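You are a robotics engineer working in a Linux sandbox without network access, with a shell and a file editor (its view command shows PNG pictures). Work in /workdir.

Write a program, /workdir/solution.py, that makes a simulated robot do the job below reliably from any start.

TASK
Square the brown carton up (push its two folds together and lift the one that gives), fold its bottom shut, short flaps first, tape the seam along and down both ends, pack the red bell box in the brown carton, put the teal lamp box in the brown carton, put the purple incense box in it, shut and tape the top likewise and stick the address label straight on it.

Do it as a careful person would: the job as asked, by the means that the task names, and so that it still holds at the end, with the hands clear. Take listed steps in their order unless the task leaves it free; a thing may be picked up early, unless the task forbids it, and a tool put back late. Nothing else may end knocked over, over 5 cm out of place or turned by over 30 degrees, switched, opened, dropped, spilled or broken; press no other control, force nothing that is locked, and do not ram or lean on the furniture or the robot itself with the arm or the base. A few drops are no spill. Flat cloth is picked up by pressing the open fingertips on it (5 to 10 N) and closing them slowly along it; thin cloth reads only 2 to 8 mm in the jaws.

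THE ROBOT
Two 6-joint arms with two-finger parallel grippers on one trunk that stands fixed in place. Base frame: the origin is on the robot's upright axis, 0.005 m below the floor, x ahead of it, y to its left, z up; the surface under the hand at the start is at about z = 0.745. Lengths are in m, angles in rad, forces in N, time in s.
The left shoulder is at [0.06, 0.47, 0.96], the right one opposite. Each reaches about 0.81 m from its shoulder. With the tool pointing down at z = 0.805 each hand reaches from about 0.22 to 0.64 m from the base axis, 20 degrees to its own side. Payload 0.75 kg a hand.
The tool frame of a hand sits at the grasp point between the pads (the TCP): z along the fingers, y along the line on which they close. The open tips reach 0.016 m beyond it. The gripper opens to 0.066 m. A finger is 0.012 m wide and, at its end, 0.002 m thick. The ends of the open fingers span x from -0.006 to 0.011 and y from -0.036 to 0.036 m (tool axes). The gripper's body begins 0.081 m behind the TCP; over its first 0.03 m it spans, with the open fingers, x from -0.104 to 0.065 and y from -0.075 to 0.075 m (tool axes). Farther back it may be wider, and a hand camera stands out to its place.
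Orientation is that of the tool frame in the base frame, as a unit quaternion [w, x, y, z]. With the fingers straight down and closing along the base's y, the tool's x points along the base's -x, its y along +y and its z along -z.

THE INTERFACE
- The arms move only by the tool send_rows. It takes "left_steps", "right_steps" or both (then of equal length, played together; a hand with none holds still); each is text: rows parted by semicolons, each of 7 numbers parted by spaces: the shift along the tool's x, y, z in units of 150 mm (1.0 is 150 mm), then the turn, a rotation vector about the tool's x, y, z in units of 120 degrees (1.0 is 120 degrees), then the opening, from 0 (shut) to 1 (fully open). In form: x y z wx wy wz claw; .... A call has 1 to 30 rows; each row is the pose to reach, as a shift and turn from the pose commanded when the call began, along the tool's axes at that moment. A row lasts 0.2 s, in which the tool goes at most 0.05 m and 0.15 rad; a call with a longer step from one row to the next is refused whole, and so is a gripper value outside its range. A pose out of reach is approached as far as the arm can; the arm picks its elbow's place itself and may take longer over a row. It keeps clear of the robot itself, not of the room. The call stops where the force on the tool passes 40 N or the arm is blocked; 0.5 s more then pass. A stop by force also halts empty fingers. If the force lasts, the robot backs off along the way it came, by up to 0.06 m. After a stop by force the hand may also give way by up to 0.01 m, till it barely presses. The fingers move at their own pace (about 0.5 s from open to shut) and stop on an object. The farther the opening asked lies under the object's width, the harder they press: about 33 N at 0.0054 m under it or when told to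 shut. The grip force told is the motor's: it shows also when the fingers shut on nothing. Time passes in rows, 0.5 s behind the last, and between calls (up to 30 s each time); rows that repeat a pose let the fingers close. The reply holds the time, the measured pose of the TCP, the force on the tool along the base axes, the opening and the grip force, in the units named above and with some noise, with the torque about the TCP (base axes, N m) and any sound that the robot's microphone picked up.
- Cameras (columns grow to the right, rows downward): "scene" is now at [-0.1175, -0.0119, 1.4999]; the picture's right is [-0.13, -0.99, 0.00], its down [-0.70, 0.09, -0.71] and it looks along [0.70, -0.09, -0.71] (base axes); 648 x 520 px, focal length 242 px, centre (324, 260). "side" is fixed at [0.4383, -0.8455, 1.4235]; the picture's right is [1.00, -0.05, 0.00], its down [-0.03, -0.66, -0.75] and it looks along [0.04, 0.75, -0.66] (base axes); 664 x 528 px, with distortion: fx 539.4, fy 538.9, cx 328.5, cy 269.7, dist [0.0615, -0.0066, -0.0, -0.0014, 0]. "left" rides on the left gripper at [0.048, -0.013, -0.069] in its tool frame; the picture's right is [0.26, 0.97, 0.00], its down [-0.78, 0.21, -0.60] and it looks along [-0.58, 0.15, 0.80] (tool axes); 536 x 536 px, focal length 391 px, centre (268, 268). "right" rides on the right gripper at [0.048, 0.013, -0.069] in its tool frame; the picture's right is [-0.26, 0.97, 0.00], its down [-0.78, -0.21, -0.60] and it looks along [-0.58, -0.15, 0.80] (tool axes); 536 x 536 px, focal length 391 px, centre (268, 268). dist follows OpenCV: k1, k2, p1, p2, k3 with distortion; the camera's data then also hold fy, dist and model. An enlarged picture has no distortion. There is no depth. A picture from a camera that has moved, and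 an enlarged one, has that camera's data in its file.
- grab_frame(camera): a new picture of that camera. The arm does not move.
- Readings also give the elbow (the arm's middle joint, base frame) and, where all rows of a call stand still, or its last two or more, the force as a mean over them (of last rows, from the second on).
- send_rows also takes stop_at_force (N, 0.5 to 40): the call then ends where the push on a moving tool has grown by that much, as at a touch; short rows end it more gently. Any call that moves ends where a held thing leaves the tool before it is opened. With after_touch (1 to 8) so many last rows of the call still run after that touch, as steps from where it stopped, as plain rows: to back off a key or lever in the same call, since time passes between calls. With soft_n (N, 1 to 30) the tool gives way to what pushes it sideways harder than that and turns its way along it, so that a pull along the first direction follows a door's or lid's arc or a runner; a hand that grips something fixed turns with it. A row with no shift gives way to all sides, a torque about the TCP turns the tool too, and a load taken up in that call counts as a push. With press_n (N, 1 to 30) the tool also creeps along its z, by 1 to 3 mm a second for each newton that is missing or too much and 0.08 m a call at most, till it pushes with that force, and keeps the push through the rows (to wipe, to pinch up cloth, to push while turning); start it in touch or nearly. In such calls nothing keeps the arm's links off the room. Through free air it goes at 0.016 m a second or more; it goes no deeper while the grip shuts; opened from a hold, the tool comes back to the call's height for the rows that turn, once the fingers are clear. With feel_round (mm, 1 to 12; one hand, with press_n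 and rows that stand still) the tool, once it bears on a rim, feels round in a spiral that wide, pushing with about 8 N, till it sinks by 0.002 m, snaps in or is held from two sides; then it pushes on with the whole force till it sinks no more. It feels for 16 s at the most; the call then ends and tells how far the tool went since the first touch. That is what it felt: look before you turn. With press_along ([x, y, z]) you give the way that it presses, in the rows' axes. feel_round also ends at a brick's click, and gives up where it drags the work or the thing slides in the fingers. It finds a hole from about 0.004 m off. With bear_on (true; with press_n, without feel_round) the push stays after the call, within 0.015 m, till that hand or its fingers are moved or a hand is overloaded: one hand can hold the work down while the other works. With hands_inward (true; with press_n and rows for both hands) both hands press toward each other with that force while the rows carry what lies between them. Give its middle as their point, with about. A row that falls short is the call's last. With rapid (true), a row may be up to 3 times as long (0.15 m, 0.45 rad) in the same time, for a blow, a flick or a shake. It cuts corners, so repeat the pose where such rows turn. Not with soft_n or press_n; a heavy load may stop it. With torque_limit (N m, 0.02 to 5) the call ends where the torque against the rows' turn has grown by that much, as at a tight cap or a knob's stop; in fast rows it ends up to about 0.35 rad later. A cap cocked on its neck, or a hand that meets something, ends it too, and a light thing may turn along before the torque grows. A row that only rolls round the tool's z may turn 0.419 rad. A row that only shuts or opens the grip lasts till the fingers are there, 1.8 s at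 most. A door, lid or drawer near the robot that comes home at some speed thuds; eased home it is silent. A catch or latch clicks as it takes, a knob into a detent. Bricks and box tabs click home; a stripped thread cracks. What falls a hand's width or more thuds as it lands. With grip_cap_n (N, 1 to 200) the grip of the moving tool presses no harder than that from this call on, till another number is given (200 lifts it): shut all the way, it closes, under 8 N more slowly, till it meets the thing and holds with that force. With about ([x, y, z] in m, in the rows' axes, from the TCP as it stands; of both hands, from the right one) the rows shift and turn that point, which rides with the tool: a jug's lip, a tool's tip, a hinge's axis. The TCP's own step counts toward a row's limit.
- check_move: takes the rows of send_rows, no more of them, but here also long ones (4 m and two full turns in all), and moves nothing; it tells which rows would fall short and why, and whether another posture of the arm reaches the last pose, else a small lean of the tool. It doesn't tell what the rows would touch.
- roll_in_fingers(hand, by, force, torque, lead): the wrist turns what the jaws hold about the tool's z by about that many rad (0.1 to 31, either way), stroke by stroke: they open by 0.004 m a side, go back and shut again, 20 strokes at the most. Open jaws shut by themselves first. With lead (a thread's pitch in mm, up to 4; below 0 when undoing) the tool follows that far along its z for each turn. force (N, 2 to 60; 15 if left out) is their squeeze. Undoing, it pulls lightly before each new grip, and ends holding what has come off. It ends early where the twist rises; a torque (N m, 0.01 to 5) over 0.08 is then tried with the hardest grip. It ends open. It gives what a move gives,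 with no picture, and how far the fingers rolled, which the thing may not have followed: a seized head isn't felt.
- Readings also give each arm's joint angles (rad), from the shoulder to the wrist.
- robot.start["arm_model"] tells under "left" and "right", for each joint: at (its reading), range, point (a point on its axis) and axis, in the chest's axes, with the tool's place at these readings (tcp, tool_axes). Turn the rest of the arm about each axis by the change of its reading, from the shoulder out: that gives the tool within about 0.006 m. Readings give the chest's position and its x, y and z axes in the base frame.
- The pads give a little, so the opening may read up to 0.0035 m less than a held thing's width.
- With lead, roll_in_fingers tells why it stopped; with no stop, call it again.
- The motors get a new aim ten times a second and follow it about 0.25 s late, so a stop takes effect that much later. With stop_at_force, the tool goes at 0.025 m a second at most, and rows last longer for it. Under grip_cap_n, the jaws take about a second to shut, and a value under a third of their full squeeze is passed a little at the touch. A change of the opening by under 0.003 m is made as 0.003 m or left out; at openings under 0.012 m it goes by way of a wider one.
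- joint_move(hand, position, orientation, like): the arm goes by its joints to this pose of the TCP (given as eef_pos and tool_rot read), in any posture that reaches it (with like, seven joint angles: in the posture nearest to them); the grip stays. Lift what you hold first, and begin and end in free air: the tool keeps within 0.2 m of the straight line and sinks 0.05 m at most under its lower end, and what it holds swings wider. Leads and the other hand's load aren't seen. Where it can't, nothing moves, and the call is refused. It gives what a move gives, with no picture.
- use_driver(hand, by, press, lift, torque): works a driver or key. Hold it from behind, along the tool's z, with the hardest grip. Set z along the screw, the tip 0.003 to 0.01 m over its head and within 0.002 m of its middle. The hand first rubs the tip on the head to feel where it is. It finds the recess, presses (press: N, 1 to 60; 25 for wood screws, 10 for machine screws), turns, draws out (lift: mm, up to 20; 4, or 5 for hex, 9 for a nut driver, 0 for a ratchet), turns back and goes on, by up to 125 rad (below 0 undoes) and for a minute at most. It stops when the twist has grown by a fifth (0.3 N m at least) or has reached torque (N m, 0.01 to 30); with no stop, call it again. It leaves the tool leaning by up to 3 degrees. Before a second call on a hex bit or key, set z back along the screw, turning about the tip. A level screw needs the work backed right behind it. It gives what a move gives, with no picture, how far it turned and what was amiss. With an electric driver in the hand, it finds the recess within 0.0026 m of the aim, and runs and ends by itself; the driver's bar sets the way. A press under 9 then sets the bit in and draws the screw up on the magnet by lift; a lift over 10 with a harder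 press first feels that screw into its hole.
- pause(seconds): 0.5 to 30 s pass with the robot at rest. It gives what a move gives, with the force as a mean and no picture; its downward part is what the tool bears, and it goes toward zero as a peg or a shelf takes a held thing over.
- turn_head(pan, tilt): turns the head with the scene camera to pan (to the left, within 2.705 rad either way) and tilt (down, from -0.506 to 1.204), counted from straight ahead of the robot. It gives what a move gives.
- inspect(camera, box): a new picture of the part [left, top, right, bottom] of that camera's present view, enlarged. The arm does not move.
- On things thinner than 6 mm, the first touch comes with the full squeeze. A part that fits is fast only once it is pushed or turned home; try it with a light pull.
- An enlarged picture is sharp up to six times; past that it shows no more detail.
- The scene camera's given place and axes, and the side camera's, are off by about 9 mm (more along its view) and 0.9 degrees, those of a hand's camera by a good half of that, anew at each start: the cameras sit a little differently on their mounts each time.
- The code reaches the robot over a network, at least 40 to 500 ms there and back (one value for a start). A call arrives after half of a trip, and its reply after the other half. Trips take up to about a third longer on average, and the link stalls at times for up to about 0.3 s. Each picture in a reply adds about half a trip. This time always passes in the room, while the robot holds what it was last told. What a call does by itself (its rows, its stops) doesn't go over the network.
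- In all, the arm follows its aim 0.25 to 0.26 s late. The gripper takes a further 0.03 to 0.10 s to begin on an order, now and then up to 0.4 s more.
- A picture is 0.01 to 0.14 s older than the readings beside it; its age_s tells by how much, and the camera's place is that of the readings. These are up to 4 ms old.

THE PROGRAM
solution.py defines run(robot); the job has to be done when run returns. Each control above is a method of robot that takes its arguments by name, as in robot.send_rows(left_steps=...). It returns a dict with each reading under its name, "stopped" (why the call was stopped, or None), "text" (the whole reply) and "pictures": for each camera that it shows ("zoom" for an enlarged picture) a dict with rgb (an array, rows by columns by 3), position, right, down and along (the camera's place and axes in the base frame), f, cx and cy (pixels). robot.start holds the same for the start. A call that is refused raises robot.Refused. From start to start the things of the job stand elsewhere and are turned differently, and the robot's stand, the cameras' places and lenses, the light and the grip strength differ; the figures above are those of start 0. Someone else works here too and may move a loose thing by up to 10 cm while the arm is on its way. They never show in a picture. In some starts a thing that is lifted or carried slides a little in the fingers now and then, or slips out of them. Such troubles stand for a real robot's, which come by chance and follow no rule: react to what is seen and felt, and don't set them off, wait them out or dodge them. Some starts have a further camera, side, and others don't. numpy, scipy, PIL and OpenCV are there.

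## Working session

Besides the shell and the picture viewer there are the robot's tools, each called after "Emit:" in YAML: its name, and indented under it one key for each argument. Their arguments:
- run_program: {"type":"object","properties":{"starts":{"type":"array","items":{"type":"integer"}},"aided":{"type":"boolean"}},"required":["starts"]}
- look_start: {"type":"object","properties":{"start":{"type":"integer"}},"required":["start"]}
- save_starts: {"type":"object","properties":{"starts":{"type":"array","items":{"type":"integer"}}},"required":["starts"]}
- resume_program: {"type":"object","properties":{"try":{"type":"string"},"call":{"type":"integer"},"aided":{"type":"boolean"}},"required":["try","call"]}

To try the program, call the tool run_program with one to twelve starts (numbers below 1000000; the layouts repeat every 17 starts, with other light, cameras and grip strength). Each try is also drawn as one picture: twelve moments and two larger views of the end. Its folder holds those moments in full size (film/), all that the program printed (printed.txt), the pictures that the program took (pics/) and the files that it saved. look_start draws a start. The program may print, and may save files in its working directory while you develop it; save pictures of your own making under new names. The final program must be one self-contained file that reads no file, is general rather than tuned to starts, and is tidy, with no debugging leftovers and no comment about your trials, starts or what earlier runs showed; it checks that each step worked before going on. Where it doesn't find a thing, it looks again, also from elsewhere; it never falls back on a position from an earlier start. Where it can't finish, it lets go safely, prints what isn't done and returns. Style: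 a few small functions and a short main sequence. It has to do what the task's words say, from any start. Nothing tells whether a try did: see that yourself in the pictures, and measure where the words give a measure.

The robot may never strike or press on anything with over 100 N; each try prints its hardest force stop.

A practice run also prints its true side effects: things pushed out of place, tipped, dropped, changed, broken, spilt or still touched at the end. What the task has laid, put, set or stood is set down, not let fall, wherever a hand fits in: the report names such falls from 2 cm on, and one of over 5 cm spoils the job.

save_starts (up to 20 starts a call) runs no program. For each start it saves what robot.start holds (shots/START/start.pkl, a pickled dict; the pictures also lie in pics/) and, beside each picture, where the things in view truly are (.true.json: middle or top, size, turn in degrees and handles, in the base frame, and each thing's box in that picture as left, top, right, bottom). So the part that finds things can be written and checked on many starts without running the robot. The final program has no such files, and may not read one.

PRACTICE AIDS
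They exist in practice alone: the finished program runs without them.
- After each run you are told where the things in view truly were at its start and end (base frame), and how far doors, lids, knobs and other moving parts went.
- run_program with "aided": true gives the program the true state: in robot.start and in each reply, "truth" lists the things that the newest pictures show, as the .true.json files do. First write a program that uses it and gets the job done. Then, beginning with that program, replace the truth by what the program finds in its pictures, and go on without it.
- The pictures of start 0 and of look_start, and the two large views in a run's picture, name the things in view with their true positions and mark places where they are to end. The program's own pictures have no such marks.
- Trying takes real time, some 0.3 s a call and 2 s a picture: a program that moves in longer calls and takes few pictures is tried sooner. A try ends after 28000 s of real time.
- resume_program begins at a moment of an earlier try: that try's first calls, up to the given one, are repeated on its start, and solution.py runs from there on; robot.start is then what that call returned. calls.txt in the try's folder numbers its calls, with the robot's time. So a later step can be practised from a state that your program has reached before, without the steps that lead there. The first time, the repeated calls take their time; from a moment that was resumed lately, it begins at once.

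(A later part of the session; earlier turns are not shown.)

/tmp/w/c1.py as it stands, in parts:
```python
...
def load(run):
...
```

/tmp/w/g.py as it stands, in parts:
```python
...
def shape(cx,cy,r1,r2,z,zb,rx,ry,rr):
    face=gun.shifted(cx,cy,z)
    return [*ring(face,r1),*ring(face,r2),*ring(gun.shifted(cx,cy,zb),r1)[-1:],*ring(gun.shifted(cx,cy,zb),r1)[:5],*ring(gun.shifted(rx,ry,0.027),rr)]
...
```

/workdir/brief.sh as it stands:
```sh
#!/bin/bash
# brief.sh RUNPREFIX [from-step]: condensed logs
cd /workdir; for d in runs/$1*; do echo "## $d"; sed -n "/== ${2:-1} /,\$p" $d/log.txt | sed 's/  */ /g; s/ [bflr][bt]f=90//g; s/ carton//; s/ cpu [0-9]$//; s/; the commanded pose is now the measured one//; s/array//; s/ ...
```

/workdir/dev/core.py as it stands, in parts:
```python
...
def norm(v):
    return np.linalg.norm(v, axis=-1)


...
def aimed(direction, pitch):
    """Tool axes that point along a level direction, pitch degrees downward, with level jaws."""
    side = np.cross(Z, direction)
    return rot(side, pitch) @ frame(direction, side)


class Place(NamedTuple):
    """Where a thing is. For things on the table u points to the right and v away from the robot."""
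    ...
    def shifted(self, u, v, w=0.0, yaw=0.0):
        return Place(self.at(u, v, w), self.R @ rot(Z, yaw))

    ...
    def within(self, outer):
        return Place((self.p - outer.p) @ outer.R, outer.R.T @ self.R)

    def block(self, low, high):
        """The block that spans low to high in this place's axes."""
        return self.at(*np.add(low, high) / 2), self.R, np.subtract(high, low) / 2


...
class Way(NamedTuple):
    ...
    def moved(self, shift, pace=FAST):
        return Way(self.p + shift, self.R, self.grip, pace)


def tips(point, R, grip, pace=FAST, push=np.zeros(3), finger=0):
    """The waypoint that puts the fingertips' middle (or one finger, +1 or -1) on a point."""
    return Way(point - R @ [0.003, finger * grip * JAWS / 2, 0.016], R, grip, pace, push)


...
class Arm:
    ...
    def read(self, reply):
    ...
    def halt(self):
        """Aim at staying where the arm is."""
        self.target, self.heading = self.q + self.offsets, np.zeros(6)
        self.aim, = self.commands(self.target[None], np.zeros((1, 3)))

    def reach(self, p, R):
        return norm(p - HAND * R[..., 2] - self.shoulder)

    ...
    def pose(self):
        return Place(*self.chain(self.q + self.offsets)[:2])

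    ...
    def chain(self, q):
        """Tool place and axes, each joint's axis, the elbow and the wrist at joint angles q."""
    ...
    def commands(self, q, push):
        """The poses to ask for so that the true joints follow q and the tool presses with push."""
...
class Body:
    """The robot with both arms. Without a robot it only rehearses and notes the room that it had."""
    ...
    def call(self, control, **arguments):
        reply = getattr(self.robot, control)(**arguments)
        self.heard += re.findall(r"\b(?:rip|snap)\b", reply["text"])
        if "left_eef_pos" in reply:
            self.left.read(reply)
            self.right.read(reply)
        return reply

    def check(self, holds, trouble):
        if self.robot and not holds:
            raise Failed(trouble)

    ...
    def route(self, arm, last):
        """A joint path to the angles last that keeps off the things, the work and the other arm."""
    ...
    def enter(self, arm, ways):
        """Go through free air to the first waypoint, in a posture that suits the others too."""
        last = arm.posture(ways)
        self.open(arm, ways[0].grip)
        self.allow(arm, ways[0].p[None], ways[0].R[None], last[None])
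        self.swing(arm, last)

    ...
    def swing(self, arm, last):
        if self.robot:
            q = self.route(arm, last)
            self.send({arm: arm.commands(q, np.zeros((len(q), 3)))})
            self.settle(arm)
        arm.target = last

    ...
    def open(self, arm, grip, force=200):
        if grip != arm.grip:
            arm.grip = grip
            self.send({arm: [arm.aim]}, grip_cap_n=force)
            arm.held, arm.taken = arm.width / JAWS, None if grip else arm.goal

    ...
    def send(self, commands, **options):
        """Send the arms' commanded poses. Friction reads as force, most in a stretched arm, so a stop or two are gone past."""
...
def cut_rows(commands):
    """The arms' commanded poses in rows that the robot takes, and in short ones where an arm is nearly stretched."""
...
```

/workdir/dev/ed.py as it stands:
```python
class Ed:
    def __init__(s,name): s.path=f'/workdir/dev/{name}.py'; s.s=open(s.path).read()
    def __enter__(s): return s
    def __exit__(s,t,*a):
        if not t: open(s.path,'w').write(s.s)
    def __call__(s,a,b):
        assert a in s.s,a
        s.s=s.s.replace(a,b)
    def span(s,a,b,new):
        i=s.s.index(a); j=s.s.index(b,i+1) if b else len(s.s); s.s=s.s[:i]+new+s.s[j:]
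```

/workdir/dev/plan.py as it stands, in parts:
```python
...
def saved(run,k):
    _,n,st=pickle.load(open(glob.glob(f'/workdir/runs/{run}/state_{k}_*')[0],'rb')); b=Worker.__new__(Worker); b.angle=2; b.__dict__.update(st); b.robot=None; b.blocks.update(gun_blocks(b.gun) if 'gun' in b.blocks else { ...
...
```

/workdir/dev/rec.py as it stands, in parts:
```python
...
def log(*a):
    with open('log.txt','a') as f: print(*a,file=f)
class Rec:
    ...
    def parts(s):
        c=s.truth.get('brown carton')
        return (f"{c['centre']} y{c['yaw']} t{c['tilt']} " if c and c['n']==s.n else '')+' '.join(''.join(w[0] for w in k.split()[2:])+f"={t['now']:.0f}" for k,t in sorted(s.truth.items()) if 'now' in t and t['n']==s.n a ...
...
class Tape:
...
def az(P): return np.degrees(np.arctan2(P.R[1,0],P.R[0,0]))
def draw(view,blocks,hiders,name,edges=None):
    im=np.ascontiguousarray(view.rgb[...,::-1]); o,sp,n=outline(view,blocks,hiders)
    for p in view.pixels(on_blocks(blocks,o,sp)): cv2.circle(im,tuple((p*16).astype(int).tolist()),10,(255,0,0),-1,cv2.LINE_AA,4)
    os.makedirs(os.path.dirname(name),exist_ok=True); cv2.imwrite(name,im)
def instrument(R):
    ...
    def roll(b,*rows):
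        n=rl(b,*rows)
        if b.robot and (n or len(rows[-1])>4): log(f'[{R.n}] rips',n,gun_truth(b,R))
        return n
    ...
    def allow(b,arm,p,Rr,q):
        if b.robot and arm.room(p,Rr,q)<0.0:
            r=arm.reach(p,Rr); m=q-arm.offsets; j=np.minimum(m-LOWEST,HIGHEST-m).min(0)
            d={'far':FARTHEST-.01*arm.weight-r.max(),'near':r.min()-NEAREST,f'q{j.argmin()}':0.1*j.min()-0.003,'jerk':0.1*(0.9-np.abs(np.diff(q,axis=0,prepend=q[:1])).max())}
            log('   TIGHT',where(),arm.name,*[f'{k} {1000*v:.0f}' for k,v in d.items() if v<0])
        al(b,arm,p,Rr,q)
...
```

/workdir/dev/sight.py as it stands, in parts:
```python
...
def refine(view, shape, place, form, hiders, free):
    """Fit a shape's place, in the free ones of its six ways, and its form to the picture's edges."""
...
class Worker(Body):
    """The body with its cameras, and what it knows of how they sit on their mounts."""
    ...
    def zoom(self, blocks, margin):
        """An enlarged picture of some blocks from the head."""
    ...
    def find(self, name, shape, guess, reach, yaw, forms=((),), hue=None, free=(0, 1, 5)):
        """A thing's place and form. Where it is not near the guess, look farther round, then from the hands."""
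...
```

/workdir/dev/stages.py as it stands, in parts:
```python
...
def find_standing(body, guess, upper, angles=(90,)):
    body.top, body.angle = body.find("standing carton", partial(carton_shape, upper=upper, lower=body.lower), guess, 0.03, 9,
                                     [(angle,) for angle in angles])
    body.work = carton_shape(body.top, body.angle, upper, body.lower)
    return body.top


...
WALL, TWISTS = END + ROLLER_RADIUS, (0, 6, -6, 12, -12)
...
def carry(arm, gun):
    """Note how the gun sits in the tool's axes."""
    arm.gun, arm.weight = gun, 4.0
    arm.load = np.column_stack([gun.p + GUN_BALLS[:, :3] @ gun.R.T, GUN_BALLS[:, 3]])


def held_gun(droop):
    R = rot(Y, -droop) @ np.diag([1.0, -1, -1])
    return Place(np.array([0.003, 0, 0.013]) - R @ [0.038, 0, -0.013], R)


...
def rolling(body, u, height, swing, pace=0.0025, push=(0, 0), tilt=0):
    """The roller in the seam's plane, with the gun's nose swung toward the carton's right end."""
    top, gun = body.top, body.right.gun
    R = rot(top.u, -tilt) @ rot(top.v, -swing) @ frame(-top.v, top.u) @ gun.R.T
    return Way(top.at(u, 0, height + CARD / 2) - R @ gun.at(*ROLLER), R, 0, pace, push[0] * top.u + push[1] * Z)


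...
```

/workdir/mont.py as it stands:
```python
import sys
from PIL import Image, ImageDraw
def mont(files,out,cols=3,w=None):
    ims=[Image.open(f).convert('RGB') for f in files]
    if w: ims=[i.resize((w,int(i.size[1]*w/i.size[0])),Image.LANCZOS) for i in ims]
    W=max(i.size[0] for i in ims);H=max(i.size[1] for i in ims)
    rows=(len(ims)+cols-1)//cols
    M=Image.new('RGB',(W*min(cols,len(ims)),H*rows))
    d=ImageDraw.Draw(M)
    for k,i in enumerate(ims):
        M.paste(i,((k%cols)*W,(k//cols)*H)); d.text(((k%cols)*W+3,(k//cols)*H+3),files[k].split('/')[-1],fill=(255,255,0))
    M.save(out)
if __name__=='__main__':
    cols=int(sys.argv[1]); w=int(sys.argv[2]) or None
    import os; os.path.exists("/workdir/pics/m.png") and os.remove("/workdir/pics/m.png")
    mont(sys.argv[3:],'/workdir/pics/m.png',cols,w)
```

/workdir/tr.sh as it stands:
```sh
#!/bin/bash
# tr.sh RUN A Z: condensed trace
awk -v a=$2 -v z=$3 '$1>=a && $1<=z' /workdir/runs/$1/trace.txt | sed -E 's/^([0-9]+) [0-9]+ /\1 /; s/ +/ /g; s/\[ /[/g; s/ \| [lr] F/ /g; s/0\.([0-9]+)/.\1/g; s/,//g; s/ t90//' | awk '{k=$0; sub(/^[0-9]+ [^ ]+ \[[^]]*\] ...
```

```bash
cd /workdir && python3 - <<'E'
import sys; sys.path.insert(0,'dev')
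from ed import Ed
with Ed('rec') as e:
    e('rf,fd,ch=sight.refine,','rf,fd,ch=Worker.fit,')
    e.span('    def refine(view,shape,*a):','    def find(b,name','''    def refine(b,view,shape,*a,**k):
        out=rf(b,view,shape,*a,**k); last['s']=last.get('s',[])+[round(float(out[1]),2)]
        if len(a)>3 or k: draw(view,shape(*out[0]),[],f'p/{R.n:03d}.png')
        return out
''')
    e('sight.refine,Worker.find,Body.choose,stages.calibrate=','Worker.fit,Worker.find,Body.choose,stages.calibrate=')
E
for s in 35 41 42 43; do ./brief.sh 097_start$s 2 150 | grep "work_at" | head -1;  ./brief.sh 097_start$s 5 110 | sed '/== 6/q' | grep -A30 "chose tape_left" | grep -v "rips 0 .*F.*,2[0-9],"; done; ./tr.sh 097_start35 226 251
```

```text
 chose work_at (([0.32, -0.06]), 26, 'az', -68) room 13
 chose tape_left_end [0, -0.07, 35, 38] room 14
[229] rips 0 fk -146,0,8 54 true -145,3,7 54 dh 1,-3,-1 F-3,-21,-3
[234] rips 0 fk -135,0,-8 66 true -137,3,-12 64 dh 1,-3,0 F-2,-20,-2
[235] rips 0 fk -134,-1,-11 66 true -137,2,-17 64 dh 2,-3,1 F1,14,-9
[239] rips 0 fk -122,-3,2 72 true -137,4,-26 63 dh 4,-3,4 F-1,11,-10
[240] rips 0 fk -119,-2,11 75 true -137,2,-26 63 dh 6,-3,5 F-4,-14,-4
[241] rips 1 fk -117,-2,16 78 true -136,6,-27 64 dh 6,-3,7 F-2,-16,-1
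[242] rips 1 fk -117,-3,-4 81 true -137,3,-55 66 dh 7,-3,8 F0,5,1
[243] rips 0 fk -141,-1,8 79 true -163,8,-41 64 dh 7,-4,8 F-3,-22,-2
[248] roll:417: heard: snap
== 6 return_gun call 249 t=781
 chose work_at (([0.27, -0.09]), 13, 'az', -68) room 13
 chose tape_left_end [0, -0.07, 35, 38] room 1
[249] rips 0 fk -145,-1,11 54 true -146,-3,7 53 dh 2,1,-2 F-1,-21,-4
[254] rips 0 fk -138,-1,-7 65 true -139,-4,-13 64 dh 2,2,-1 F-2,-19,-1
[257] rips 1 fk -130,-3,-4 69 true -138,-6,-22 64 dh 4,1,1 F-2,-2,-5
[258] rips 1 fk -128,-3,-27 70 true -139,-8,-50 64 dh 4,2,1 F0,4,1
 TIGHT roll:417 right far -7
[259] rips 0 fk -141,0,-16 70 true -151,-7,-38 64 dh 5,2,2 F-2,-24,-1
 TIGHT roll:417 right far -5
[263] roll:417: stopped in row 5 (right hand): the force on the tool passed its limit at 40 N (the readings ar
[265] roll:417: stopped (right hand): the force on the tool passed its limit at 40 N (the readings are from af
[266] roll:417: stopped in row 7 (right hand): the force on the tool passed its limit at 40 N (the readings ar
[268] roll:417: stopped (right hand): the force on the tool passed its limit at 40 N (the readings are from af
[269] roll:417: stopped in row 8 (right hand): the force on the tool passed its limit at 40 N (the readings ar
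[271] roll:417: stopped (right hand): the force on the tool passed its limit at 40 N (the readings are from af
== 6 return_gun call 273 t=855
 chose work_at (([0.27, -0.07]), 14, 'az', -72) room 13
 chose tape_left_end [0, -0.085, 35, 30] room 15
[238] rips 0 fk -147,0,9 54 true -148,-1,9 54 dh 0,0,1 F-2,-19,-4
[243] rips 0 fk -134,0,-5 66 true -136,-1,-7 65 dh 0,1,1 F-2,-19,-1
[248] rips 0 fk -122,-2,-5 71 true -137,-5,-29 63 dh 2,1,5 F-1,-1,-7
[249] rips 0 fk -119,-2,5 74 true -136,-2,-27 63 dh 4,0,5 F-3,-16,-2
[250] rips 1 fk -117,-2,12 77 true -136,-3,-26 64 dh 4,1,7 F-4,-15,-2
[251] rips 1 fk -116,-3,-8 80 true -136,-1,-52 66 dh 5,0,8 F-1,4,1
[252] rips 0 fk -141,-1,6 78 true -161,3,-37 65 dh 5,0,7 F-2,-22,-1
[256] roll:417: stopped in row 8 (right hand): the force on the tool passed its limit at 40 N (the readings ar
[258] roll:417: stopped (right hand): the force on the tool passed its limit at 40 N (the readings are from af
[260] roll:417: heard: snap
== 6 return_gun call 261 t=884
 chose work_at (([0.3 , -0.07]), 30, 'az', -72) room 8
 chose tape_left_end [0, -0.085, 35, 30] room 8
[246] rips 0 fk -148,1,10 54 true -150,-1,8 54 dh -1,1,-1 F-3,-20,-4
[251] rips 0 fk -135,-2,-6 66 true -136,-6,-8 66 dh -1,0,-1 F-4,-20,-2
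[252] rips 0 fk -133,-3,-13 66 true -138,-5,-19 64 dh -1,0,0 F3,18,-11
[254] rips 1 fk -131,-4,-12 66 true -137,-7,-20 64 dh -1,0,0 F2,28,-9
[255] rips 1 fk -129,-4,-37 67 true -135,-5,-47 64 dh 0,0,0 F-2,0,1
[256] rips 0 fk -140,1,-27 67 true -147,-2,-39 64 dh 1,0,0 F-5,-20,0
[260] roll:417: stopped in row 6 (right hand): the force on the tool passed its limit at 40 N (the readings ar
[262] roll:417: stopped (right hand): the force on the tool passed its limit at 40 N (the readings are from af
[263] roll:417: stopped in row 10 (right hand): the force on the tool passed its limit at 40 N (the readings a
[265] roll:417: stopped (right hand): the force on the tool passed its limit at 40 N (the readings are from af
== 6 return_gun call 267 t=871
226 roll:417 [4 -2 -4] w66 [-2 -11 4] w22 [.304 -.156 .871] y-7.0 bbf=90 fbf=90 lbf=90 lw=88 rbf=91
227 roll:417 [3 -1 -4] w66 [-2 -10 4] w22 [.304 -.155 .872] y-7.0 bbf=90 fbf=90 lbf=90 lw=88 rbf=91
228 roll:417 [4 -2 -4] w66 [-3 -21 -4] w22 [.304 -.156 .871] y-7.0 bbf=90 fbf=90 lbf=90 lw=88 rbf=91
230 tape_left_end:447 [0 -2 -6] w0 [-2 -21 -5] w22 [.304 -.156 .871] y-7.0 bbf=90 fbf=90 lbf=90 lw=88 rbf=91
237 roll:417 [1 4 27] w0 [2 24 -10] w23 [.304 -.156 .871] y-7.0 bbf=90 fbf=90 lbf=90 lw=88 rbf=91
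239 roll:417 [1 3 27] w0 [-1 11 -10] w24 [.304 -.156 .871] y-7.0 bbf=90 fbf=90 lbf=90 lw=88 rbf=91
240 roll:417 [1 3 28] w0 [-4 -14 -4] w25 [.304 -.156 .871] y-7.0 bbf=90 fbf=90 lbf=90 lw=88 rbf=91
242 roll:417 [2 3 27] w0 [0 5 1] w26 [.304 -.156 .871] y-7.0 bbf=90 fbf=90 lbf=90 lw=88 rbf=91
245 tape_left_end:456 [10 -2 6] w0 [-2 -23 -1] w26 [.304 -.156 .871] y-7.0 bbf=90 fbf=90 lbf=90 lw=88
247 roll:417 [11 -3 6] w0 [3 22 -6] w26 [.304 -.156 .871] y-7.0 bbf=90 fbf=90 lbf=90 lw=88 rbf=91
248 roll:417 [12 -3 6] w0 [3 18 -3] w22 [.304 -.156 .871] y-7.0 bbf=90 fbf=90 lbf=90 lw=88 rbf=91
249 [12 -2 8] w0 [2 18 -4] w22 [.304 -.156 .871] y-7.0 bbf=90 fbf=90 lbf=90 lw=88 rbf=91
250 lower_gun:487 [11 -3 7] w0 [12 6 -5] w22 [.304 -.156 .871] y-7.0 bbf=90 fbf=90 lbf=90 lw=88 rbf=91
251 lower_gun:487 [11 -3 7] w0 [12 -2 -4] w22 [.304 -.104 .871] y-93.0 bbf=90 fbf=90 rbf=90
```

```bash
cd /workdir && cat > /tmp/w/r1.py <<'E'
import sys; sys.path.insert(0,'/workdir/dev')
from plan import *
for RUN,k in [('097_start41',5),('097_start43',5),('097_start35',5),('097_start35',11),('097_start44',5),('096_start46',5),('096_start40',11)]:
    b=saved(RUN,k+1); b.top=saved(RUN,k).top; print(RUN,k,round(az(b.top)))
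    for tilt in (0,12):
        rows=[(-0.106,0.0125,-8),(-END,0.024,0),(-WALL,0.026,35),(-WALL-.008,.008,56),(-WALL,-.007,67),(-WALL,-.036,67),(-WALL-.035,.035,30),(-WALL-.035,.09,0)]
        print('  ',tilt,[round(1000*b.right.reach(*rolling(b,*r,tilt=tilt)[:2])) for r in rows])
E
python3 /tmp/w/r1.py; cat /tmp/w/q.py | head -20
```

```text
097_start41 5 -69
   0 [387, 421, 507, 546, 552, 551, 529, 483]
   12 [423, 456, 535, 566, 567, 563, 558, 519]
097_start43 5 -73
   0 [394, 425, 504, 540, 544, 542, 527, 486]
   12 [429, 460, 533, 560, 560, 556, 556, 522]
097_start35 5 -70
   0 [370, 403, 486, 523, 528, 527, 508, 465]
   12 [407, 439, 514, 543, 544, 540, 537, 501]
097_start35 11 -70
   0 [366, 394, 477, 521, 533, 536, 497, 444]
   12 [395, 424, 500, 536, 542, 543, 521, 476]
097_start44 5 -70
   0 [349, 377, 446, 478, 482, 481, 470, 436]
   12 [379, 407, 471, 496, 496, 492, 495, 467]
096_start46 5 -68
   0 [313, 346, 427, 463, 467, 465, 451, 412]
   12 [350, 382, 455, 483, 482, 478, 479, 448]
096_start40 11 -66
   0 [355, 382, 462, 505, 516, 519, 482, 432]
   12 [390, 417, 490, 523, 528, 529, 510, 468]
import sys; sys.path.insert(0,'/workdir/dev')
from plan import *
run,k,a,z=sys.argv[1],*map(int,sys.argv[2:5]); b=saved(run,k); arm=getattr(b,sys.argv[5] if len(sys.argv)>5 else 'right')
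n0=min(int(f.split('_')[-2]) for f in glob.glob(f'/workdir/runs/{run}/state_*')); n0=0 if n0<10 else n0
for i,(name,kw,r) in enumerate(Tape(run).all,n0):
    if a<=i<=z and 'left_eef_pos' in r:
        b.left.read(r); b.right.read(r); p,R,axes,el,wr=arm.chain(arm.q); J=np.cross(axes,p-np.array([arm.shoulder,arm.shoulder,el,wr,wr,wr])); tau=J@arm.force+axes@r[arm.name+'_ft_torque']
        c,rr=arm.balls(arm.q[None]+arm.offsets,False); g=min((clearance(c,rr,[bl])[0],str(n)[:9]) for n,bl in b.blocks.items())
        print(i,name[:4],'q',arm.q.round(2),'tau',tau.round(1),f'reach {arm.reach(*arm.pose):.3f} F {norm(arm.force):.0f} {g[1]} {g[0]*1000:.0f}')
```

```bash
cd /workdir && sed -i 's/^run,k,a,z=/RUN,k,a,z=/; s/saved(run,k)/saved(RUN,k)/; s/{run}/{RUN}/; s/Tape(run)/Tape(RUN)/' /tmp/w/q.py; python3 /tmp/w/q.py 097_start41 5 248 272 | sed 's/  */ /g' | grep -v "^25[0-3]\|^26[01]"; python3 - <<'E'
import sys; sys.path.insert(0,'/workdir/dev')
from plan import *
T=Tape('097_start41')
for i in (263,265): print([l for l in T.all[i][2]['text'].split('\n') if not l.startswith(('left','chest','head'))][:3], T.all[i][2]['time_s']-T.all[i-1][2]['time_s'])
E
```

```text
248 send q [ 1.48 0.66 1.21 1.21 -1.05 -1.95] tau [-2.8 -0.4 2.5 1.6 -2.8 0.3] reach 0.530 F 20 mast 123
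249 send q [ 1.5 0.78 1.05 1.26 -1.04 -2.18] tau [-3.9 -0.2 2.4 1.6 -3.5 0.3] reach 0.551 F 22 mast 114
254 send q [ 1.51 0.87 1.03 1.24 -1.03 -2.3 ] tau [-2.3 -1. 1.4 1.2 -2.8 0.6] reach 0.554 F 19 platform 110
255 send q [ 1.51 0.87 1.05 1.24 -1.03 -2.3 ] tau [5.3 7.6 0.9 0.3 4.9 0.7] reach 0.551 F 29 platform 103
256 send q [ 1.51 0.87 1.05 1.25 -1.03 -2.32] tau [4.8 8.1 1.5 0.4 4.3 0.7] reach 0.551 F 27 platform 104
257 send q [ 1.51 0.87 1.05 1.25 -1.02 -2.36] tau [ 0.7 2.5 1.3 1. -0. 0.7] reach 0.551 F 6 platform 102
258 send q [ 1.51 0.91 1.06 1.22 -1.03 -2.33] tau [ 1.1 -1.2 -1.4 0. 0.7 0.8] reach 0.550 F 4 platform 75
259 send q [ 1.52 0.96 0.92 1.28 -1.03 -2.43] tau [-3.9 -0.6 2. 1.4 -3.9 0.3] reach 0.566 F 24 platform 86
262 join q [ 1.52 0.97 0.92 1.28 -1.03 -2.43] tau [-5. -1.3 1.5 1.3 -4.1 0.3] reach 0.566 F 24 platform 86
263 send q [ 1.52 0.96 0.97 1.27 -1.03 -2.33] tau [-2.8 0.2 1.8 1.2 -2.7 0.3] reach 0.561 F 17 platform 71
264 join q [ 1.52 0.96 0.97 1.27 -1.03 -2.33] tau [-2.2 -0.1 1.6 1. -2.6 0.3] reach 0.561 F 16 platform 71
265 join q [ 1.51 0.96 0.99 1.26 -1.03 -2.29] tau [-2.2 0.2 1.2 0.8 -1.6 0.2] reach 0.558 F 10 platform 64
266 send q [ 1.5 0.96 1.06 1.25 -1.04 -2.13] tau [-0.6 0.7 0.7 0.5 -0.6 0.3] reach 0.550 F 4 platform 43
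267 join q [ 1.5 0.96 1.06 1.25 -1.04 -2.13] tau [-0.7 0.3 0.5 0.5 -0.7 0.3] reach 0.550 F 4 platform 43
268 join q [ 1.5 0.96 1.08 1.25 -1.04 -2.11] tau [-1.2 0.7 1.4 0.8 -1.4 0.2] reach 0.548 F 9 platform 39
269 send q [ 1.49 0.96 1.12 1.26 -1.04 -1.96] tau [-0.5 1.2 1.1 0.7 -0.6 0.3] reach 0.542 F 5 platform 27
270 join q [ 1.49 0.96 1.12 1.26 -1.04 -1.96] tau [-0.7 1.1 1.4 0.8 -1. 0.3] reach 0.542 F 7 platform 26
271 join q [ 1.49 0.96 1.15 1.25 -1.05 -1.94] tau [-1.9 2.8 2.9 1.5 -1.2 0.1] reach 0.539 F 11 platform 23
272 send q [ 1.4 0.62 1.45 1.24 -1.07 -1.26] tau [2.9 7.2 1.3 0. 3.6 0.1] reach 0.491 F 20 feeder 147
['time_s: 837.2', 'right_eef_pos: [0.2601, 0.1949, 0.9864]', 'right_tool_rot: [0.685, -0.533, 0.434, -0.24]'] 1.7000000000000455
['time_s: 839.3', 'right_eef_pos: [0.2623, 0.1922, 0.9779]', 'right_tool_rot: [0.685, -0.533, 0.439, -0.234]'] 1.2999999999999545
```

```bash
cd /workdir && for r in 097_start37 097_start45 096_start45 097_start44 097_start43; do echo $r; grep -n "fold_flaps:32[7-9]\|fold_flaps:33\|hold_shut" runs/$r/trace.txt | head -7 | sed -E 's/^[0-9]+:([0-9]+) [0-9]+ /\1 /; s/ +/ /g; s/\[ /[/g; s/ \| r F[^w]*w[0-9]+//; s/ \| l F/ /g; s/0\.([0-9]+)/.\1/g; s/,//g; s/ t90//; s/ lw=..//' | sed -n '1p;3p;7p'; done
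```

```text
097_start37
185 fold_flaps:327 [-12 14 12] w6 [.312 -.168 .873] y-69.0 t91 bbf=55 fbf=58 lbf=89 rbf=90
187 fold_flaps:329 [9 -9 0] w2 [.31 -.167 .871] y-69.0 bbf=55 fbf=48 lbf=89 rbf=90
191 hold_shut:312 [6 -9 -6] w66 [.314 -.166 .87] y-71.0 bbf=45 fbf=33 lbf=88 rbf=90
097_start45
191 fold_flaps:327 [-5 5 5] w3 [.284 -.165 .883] y-68.0 bbf=54 fbf=70 lbf=89 rbf=91
193 fold_flaps:329 [7 -7 -1] w2 [.283 -.163 .882] y-68.0 bbf=55 fbf=49 lbf=88 rbf=91
197 hold_shut:312 [5 -8 -6] w66 [.288 -.164 .882] y-7.0 bbf=46 fbf=40 lbf=88 rbf=91
096_start45
191 fold_flaps:327 [-7 7 4] w3 [.282 -.163 .883] y-68.0 bbf=54 fbf=70 lbf=89 rbf=91
193 fold_flaps:329 [6 -6 0] w2 [.281 -.162 .882] y-67.0 t89 bbf=55 fbf=49 lbf=89 rbf=91
197 hold_shut:312 [5 -8 -5] w66 [.285 -.162 .882] y-69.0 bbf=46 fbf=40 lbf=89 rbf=91
097_start44
192 fold_flaps:327 [-8 8 6] w2 [.3 -.171 .875] y-69.0 bbf=54 fbf=70 lbf=89 rbf=90
194 fold_flaps:329 [8 -10 -1] w2 [.3 -.169 .874] y-69.0 t89 bbf=54 fbf=50 lbf=88 rbf=90
198 hold_shut:312 [6 -10 -4] w66 [.303 -.17 .873] y-7.0 bbf=46 fbf=40 lbf=88 rbf=90
097_start43
195 fold_flaps:327 [-6 7 6] w3 [.336 -.152 .881] y-72.0 bbf=53 fbf=70 lbf=89 rbf=90
197 fold_flaps:329 [9 -11 -1] w3 [.333 -.148 .88] y-72.0 t89 bbf=55 fbf=49 lbf=89 rbf=90
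201 hold_shut:312 [8 -11 -7] w66 [.335 -.149 .88] y-73.0 bbf=46 fbf=40 lbf=89 rbf=90
```

```bash
cd /workdir
python3 - <<'E'
import sys; sys.path.insert(0,'dev')
from ed import Ed
with Ed('core') as e:
    e.span('    def swing(self','    def allow(self','''    def swing(self, arm, last):
        for _ in range(3 if self.robot else 0):
            self.turn_joints(arm, self.route(arm, last))
            self.settle(arm)
            if np.abs(arm.q + arm.offsets - last).max() < 0.5:
                break
            arm.halt()
            self.settle(arm)
        self.check(norm(arm.pose.p - arm.chain(last)[0]) < 0.04, f"the {arm.name} hand does not get to its work")
        arm.target = arm.target if self.robot else last

    def turn_joints(self, arm, q):
        self.send({arm: arm.commands(q, np.zeros((len(q), 3)))})

    def settle(self, arm, stopped=False):
        """Bring the motors to their aim by a joint move, since rows count from a command that drifts and that a stop resets."""
        x, y, z, w = Rotation.from_matrix(arm.aim.R).as_quat().tolist()
        with suppress(self.robot.Refused):
            stopped = self.call("joint_move", hand=arm.name, position=(arm.aim.p - arm.stand).tolist(), orientation=[w, x, y, z],
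                                like=np.insert(arm.q * arm.signs, 2, 0).tolist())["stopped"]
        arm.aim = arm.told if stopped else arm.aim

''')
    e('''            rows = rows[done:]
''','''            rows = cut_rows(dict(zip(commands, zip(*rows[done:])))) if stopped else rows[done:]
''')
    e('''            self.settle(arm)
        self.check(not blocked''','''            self.settle(arm, stopped=True)
        self.check(not blocked''')
    e('''        jerk = smooth * np.abs(np.diff(q, axis=0, prepend=q[:1])).max()
        return min(FARTHEST - 0.01 * self.weight - reach.max(), reach''','''        jerk = planning * np.abs(np.diff(q, axis=0, prepend=q[:1])).max()
        return min((FARTHEST - 0.01 * self.weight - reach.max()) / (1 + 0.5 * self.weight), reach''')
    e('smooth=','planning=')
with Ed('stages') as e:
    e('''    roll(body, (-WALL - 0.035, 0.035, 30, SLOW), (-WALL - 0.035, 0.09, 0, STEADY))
    return''','''    tear_off(body)
    return''')
    e('''def tape_left_half(body):''','''def tear_off(body):
    """Raise the stretched arm by its shoulder, and only then fold its elbow: their joint friction would read as a blow."""
    arm = body.right
    for shoulder, elbow in [(0, -0.02), (-0.55, -0.01), (0.01, 0.35)]:
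        body.turn_joints(arm, np.linspace(arm.target, arm.target + [0, shoulder, elbow, 0, 0, 0], 3 + int(40 * abs(shoulder + elbow))))
    roll(body, (0.1, 0.13, 0, STEADY))


def tape_left_half(body):''')
    e('itertools.product((0, 6, 12), (-0.07','itertools.product((0, -6, 6, -12, 12), (-0.07')
    e('''    carry(arm, held_gun(25))
    body.enter(arm, [grasp.moved(0.2 * Z), grasp])''','''    hanging = arm.load
    carry(arm, held_gun(25))
    arm.load = np.vstack([hanging, arm.load])
    body.enter(arm, [grasp.moved(0.2 * Z), grasp])''')
with Ed('sight') as e:
    e('(0.45 if more else 0.62)','(0.52 if more else 0.62)')
E
cat > solution.py <<'E'
import sys; sys.path.insert(0,'/workdir/dev')
from rec import *
def at(robot,run,k,n):
    _,_,st=pickle.load(open(glob.glob(f'/workdir/runs/{run}/state_{k}_*')[0],'rb')); R=Rec(robot,n); instrument(R)
    b=Worker.__new__(Worker); b.__dict__.update(st); b.robot=R
    for a in b.arms: a.read(robot.start); a.grip=min(1,a.width/JAWS); a.halt(); b.settle(a)
    return b,R
def run(robot):
    b,R=at(robot,'097_start45',3,197); b.left.grip=1
    old=b.top; top=find_standing(b,b.top,(40,None,46,None)); log((b.left.pose.shifted(.003,0,.016).within(top).p*1000).round(), b.left.pose.within(top).R[:,1]); top=old
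    for i,(h,f) in enumerate([(.08,0),(.068,0),(.062,0),(.056,0),(.05,0),(.044,0),(.038,0),(.03,0),(.02,0),(.013,5),(.006,10)]):
        b.go(b.left,tips(top.at(-0.065, 0, h), aimed(top.u, 24), 1, SLOW, -f * Z))
        log(h,(b.left.lag@top.R*1000).round(),R.parts())
        if i in(1,3,5): cv2.imwrite(f'z{i}.png',b.zoom([top.block((-.14,-.09,0),(-.02,.09,.09))],0).rgb[...,::-1])
E
```

```text
(no output)
```

Emit:
resume_program:
  try: "097_start45"
  call: 197
  aided: true

```text
start 45: the program ran to its end; ended at 705 s after 17 calls; force stops 0; side effects: carton back bottom is still touched; carton front bottom is still touched; picture: runs/098_start45/film.png
truly, at the start (base frame, m): brown carton middle [0.415, -0.123, 0.747], turned -114.0 degrees; red bell box middle [0.55, 0.154, 0.795], turned -104.0 degrees; brown carton inside top [0.374, -0.105, 0.834], turned -114.0 degrees; teal lamp box middle [0.526, 0.057, 0.788], turned -104.0 degrees; purple incense box middle [0.62, 0.085, 0.776], turned -104.0 degrees; address label middle [0.402, 0.139, 0.833], turned -104.0 degrees; red tape gun middle [0.333, -0.532, 0.787], turned -15.0 degrees; tape gun board middle [0.351, -0.54, 0.752], turned -103.0 degrees; brown carton right top flap middle [0.414, -0.347, 0.75], turned to -0.0 degrees (shut 90.0, open 0.0); brown carton back top flap middle [0.432, -0.316, 0.757], turned to 0.0 degrees (shut 90.0, open 0.0); brown carton back wall middle [0.346, -0.278, 0.757], turned to 178.0 degrees (shut 90.0, open 0.0); brown carton back bottom flap middle [0.26, -0.24, 0.757], turned to 0.0 degrees (shut 90.0, open 0.0); brown carton front top flap middle [0.5, -0.161, 0.747], turned to 0.0 degrees (shut 90.0, open 0.0)
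truly, at the end (base frame, m): brown carton middle [0.288, -0.164, 0.882], turned -70.0 degrees; red bell box middle [0.55, 0.154, 0.795], turned -104.0 degrees; brown carton inside top [0.37, -0.135, 0.927], turned -70.0 degrees; teal lamp box middle [0.526, 0.057, 0.788], turned -104.0 degrees; purple incense box middle [0.62, 0.085, 0.776], turned -104.0 degrees; address label middle [0.402, 0.139, 0.833], turned -104.0 degrees; brown carton left bottom flap middle [0.343, -0.063, 0.929], turned to 90.0 degrees (shut 90.0, open 0.0); brown carton left wall middle [0.33, -0.022, 0.882], turned to 88.5 degrees (shut 90.0, open 0.0); brown carton front bottom flap middle [0.329, -0.149, 0.933], turned to 90.3 degrees (shut 90.0, open 0.0); brown carton right bottom flap middle [0.398, -0.21, 0.928], turned to 91.0 degrees (shut 90.0, open 0.0); brown carton back bottom flap middle [0.413, -0.124, 0.933], turned to 90.3 degrees (shut 90.0, open 0.0); brown carton right wall middle [0.412, -0.251, 0.882], turned to 88.5 degrees (shut 90.0, open 0.0); brown carton back wall middle [0.453, -0.109, 0.882], turned to 91.5 degrees (shut 90.0, open 0.0); brown carton left top flap middle [0.33, -0.022, 0.792], turned to 0.0 degrees (shut 90.0, open 0.0); brown carton front top flap middle [0.289, -0.164, 0.788], turned to 0.4 degrees (shut 90.0, open 0.0); brown carton back top flap middle [0.453, -0.109, 0.788], turned to -0.1 degrees (shut 90.0, open 0.0)
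truly, parts that move: brown carton right top flap turns from 90 (shut) to 0 (open) degrees: -0 at the start, -0 to -0 on the way, -0 at the end; brown carton back top flap turns from 90 (shut) to 0 (open) degrees: 0 at the start, -0.1 to 1.3 on the way, -0.1 at the end; brown carton back wall turns from 90 (shut) to 0 (open) degrees: 178 at the start, 45 to 178 on the way, 91.5 at the end; brown carton back bottom flap turns from 90 (shut) to 0 (open) degrees: 0 at the start, -1.1 to 90.3 on the way, 90.3 at the end; brown carton front top flap turns from 90 (shut) to 0 (open) degrees: 0 at the start, -0.2 to 1.4 on the way, 0.4 at the end; brown carton left wall turns from 90 (shut) to 0 (open) degrees: 2 at the start, 2 to 135 on the way, 88.5 at the end; brown carton left bottom flap turns from 90 (shut) to 0 (open) degrees: 0 at the start, 0 to 107.4 on the way, 90 at the end; brown carton front bottom flap turns from 90 (shut) to 0 (open) degrees: 0 at the start, -0.7 to 90.3 on the way, 90.3 at the end
```

```bash
cd /workdir && sed 's/  */ /g' runs/098_start45/log.txt; python3 mont.py 3 480 runs/098_start45/z{1,3,5}.png
```

```text
[200] standing carton [0.83] moved[7 2] -3 88.2 err[-2 0 3] -0 90 bbf=46 fbf=40 lbf=88 lw=88 rbf=91
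[-152. -51. 42.] [-0.0216 0.6443 -0.7644]
0.08 [ 0. 0. -1.] [0.288, -0.164, 0.882] y-70.0 t90 bbf=46 fbf=40 lbf=88 lw=88 rbf=91
0.068 [ 0. -1. 0.] [0.288, -0.164, 0.882] y-70.0 t90 bbf=46 fbf=40 lbf=88 lw=88 rbf=91
0.062 [ 0. -1. 1.] [0.288, -0.164, 0.882] y-70.0 t90 bbf=48 fbf=40 lbf=88 lw=88 rbf=91
0.056 [ 0. -1. 3.] [0.288, -0.164, 0.882] y-70.0 t90 bbf=49 fbf=41 lbf=88 lw=88 rbf=91
0.05 [ 0. -2. 3.] [0.288, -0.164, 0.882] y-70.0 t90 bbf=53 fbf=43 lbf=88 lw=88 rbf=91
0.044 [ 1. -3. 6.] [0.288, -0.164, 0.882] y-70.0 t90 bbf=55 fbf=46 lbf=88 lw=88 rbf=91
0.038 [ 0. -3. 8.] [0.288, -0.164, 0.882] y-70.0 t90 bbf=57 fbf=48 lbf=88 lw=88 rbf=91
0.03 [ 1. -2. 10.] [0.289, -0.164, 0.882] y-70.0 t90 bbf=61 fbf=53 lbf=89 lw=88 rbf=91
0.02 [ 1. -2. 14.] [0.289, -0.164, 0.882] y-70.0 t90 bbf=66 fbf=58 lbf=89 lw=88 rbf=91
0.013 [ 1. -3. 6.] [0.289, -0.164, 0.882] y-70.0 t90 bbf=78 fbf=73 lbf=89 lw=88 rbf=91
0.006 [ 0. -1. -1.] [0.288, -0.164, 0.882] y-70.0 t90 bbf=90 fbf=90 lbf=90 lw=88 rbf=91
```

View /workdir/pics/m.png

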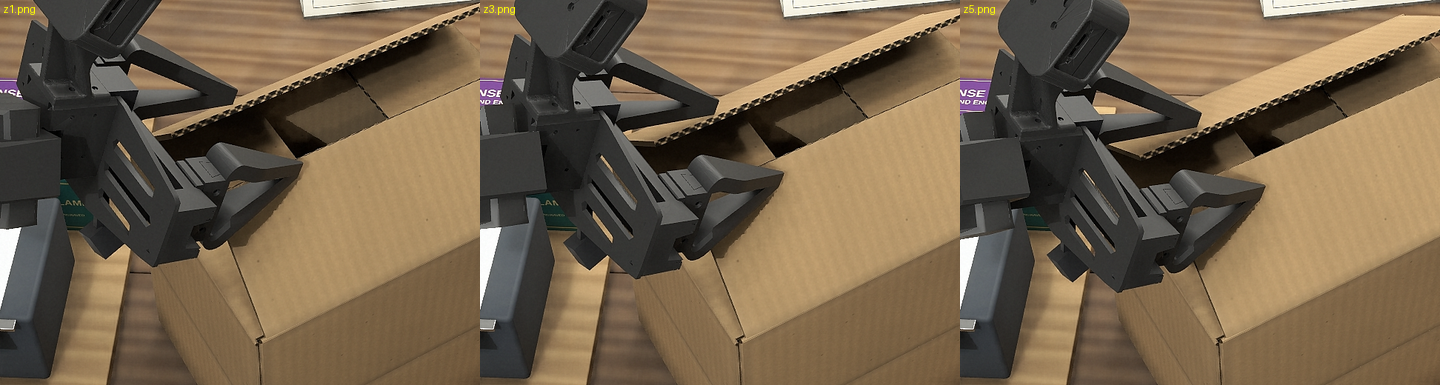

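```bash
cd /workdir && t(){ awk -v a=$2 -v z=$3 '$1>=a && $1<=z' runs/$1/trace.txt | sed -E 's/ +/ /g; s/\[ /[/g; s/ \| r F[^w]*w[0-9]+//; s/0\.([0-9]+)/.\1/g; s/,//g'; }; t 097_start45 197 201; t 097_start37 183 195
```

```text
197 687 hold_shut:312 | l F[5 -8 -6] w66 [.288 -.164 .882] y-7.0 t90 bbf=46 fbf=40 lbf=88 lw=88 rbf=91
198 692 hold_shut:312 | l F[-4 9 3] w66 [.288 -.164 .882] y-7.0 t90 bbf=46 fbf=40 lbf=88 lw=88 rbf=91
199 693 hold_shut:312 | l F[-3 7 3] w66 [.288 -.164 .882] y-7.0 t90 bbf=46 fbf=40 lbf=88 lw=88 rbf=91
200 696 hold_shut:313 | l F[-2 -2 21] w65 [.305 -.156 .882] y-72.0 t90 bbf=82 btf=5 fbf=63 lbf=89 lw=88 rbf=91
183 671 fold_long:301 | l F[-4 10 3] w2 [.311 -.167 .87] y-68.0 t90 bbf=77 lbf=88 lw=88 rbf=90
184 674 fold_long:301 | l F[-6 6 3] w3 [.312 -.168 .87] y-68.0 t90 bbf=77 fbf=31 lbf=88 lw=88 rbf=90
185 679 fold_flaps:327 | l F[-12 14 12] w6 [.312 -.168 .873] y-69.0 t91 bbf=55 fbf=58 lbf=89 lw=88 rbf=90
186 695 fold_flaps:328 | l F[-10 13 13] w6 [.313 -.168 .873] y-69.0 t91 bbf=55 fbf=58 lbf=89 lw=88 rbf=90
187 697 fold_flaps:329 | l F[9 -9 0] w2 [.31 -.167 .871] y-69.0 t90 bbf=55 fbf=48 lbf=89 lw=88 rbf=90
188 698 fold_flaps:329 | l F[7 -9 -5] w26 [.311 -.167 .87] y-68.0 t89 bbf=54 fbf=37 lbf=88 lw=88 rbf=90
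189 700 fold_flaps:329 | l F[7 -8 -4] w27 [.313 -.167 .87] y-69.0 t90 bbf=46 fbf=35 lbf=88 lw=88 rbf=90
190 703 fold_flaps:329 | l F[7 -11 -4] w26 [.314 -.166 .87] y-71.0 t90 bbf=45 fbf=33 lbf=88 lw=88 rbf=90
191 704 hold_shut:312 | l F[6 -9 -6] w66 [.314 -.166 .87] y-71.0 t90 bbf=45 fbf=33 lbf=88 lw=88 rbf=90
192 708 hold_shut:312 | l F[-4 10 3] w66 [.314 -.166 .87] y-71.0 t90 bbf=45 fbf=33 lbf=88 lw=88 rbf=90
193 710 hold_shut:312 | l F[-3 8 3] w66 [.314 -.166 .87] y-71.0 t90 bbf=45 fbf=33 lbf=88 lw=88 rbf=90
194 713 hold_shut:313 | l F[-2 -3 22] w66 [.332 -.161 .87] y-72.0 t90 bbf=81 btf=8 fbf=56 ftf=-2 lbf=89 lw=88 rbf=90
```

```bash
cd /workdir && cat > /tmp/w/r2.py <<'E'
import sys; sys.path.insert(0,'/workdir/dev')
from plan import *
for RUN,k,ns in [('097_start37',3,(183,184,185,187)),('097_start45',3,(189,190,191)),('097_start44',3,(190,192))]:
    b=saved(RUN,k); T=Tape(RUN)
    for n in ns:
        r=T.all[n][2]; t={x['name']:x for x in r['truth']}; c=t['brown carton']; G=b.gauge
        top=(G@Place(np.array(c['centre']),rot(Z,c['yaw']))).shifted(0.003,SIDE); top.p[2]=b.top.p[2]
        out=[]
        for a in b.arms:
            a.read(r); P=a.pose.shifted(.003,0,.016).within(top); y=P.R[:,1]; out+=[(P.p*1000).round(),round(np.degrees(np.arctan2(abs(y[2]),abs(y[1]))))]
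        print(RUN[-2:],n,*out)
E
python3 /tmp/w/r2.py; ./brief.sh 097_start37 3 | sed -n 2,5p; grep -o "grip_force[^,]*" -m0 /dev/null; python3 - <<'E'
import sys; sys.path.insert(0,'/workdir/dev')
from plan import *
for RUN,n in [('097_start37',185),('097_start45',191),('097_start44',192)]: print(Tape(RUN).all[n][2]['left_grip_force'])
E
```

```text
37 183 [-100.  -87.   59.] 0 [98. 27. 13.] 80
37 184 [-100.  -54.   51.] 34 [98. 26. 13.] 80
37 185 [-101.  -36.   33.] 70 [97. 38. 37.] 55
37 187 [-100.  -43.   40.] 49 [96. 37. 37.] 56
45 189 [-98. -89.  60.] 0 [99. 26. 12.] 80
45 190 [-100.  -56.   50.] 35 [99. 25. 12.] 80
45 191 [-99. -31.  20.] 72 [97. 36. 37.] 54
44 190 [-99. -89.  60.] 0 [99. 28. 11.] 80
44 192 [-100.  -29.   20.] 72 [96. 38. 37.] 54
== 3 fold_flaps call 150 t=569
[169] standing [0.68, 0.77] m[0 -1] -0 88.2 err[1 0 0] -0 90 lbf=108 lw=88
 chose <lambda> 45 room 14
[196] standing [0.54, 0.29, 0.55, 0.29] m[8 23] -4 88.8 err[0 0 0] -0 90 bbf=81 btf=8 fbf=56 ftf=-2 lbf=89 lw=88
33.4
32.6
31.2
```

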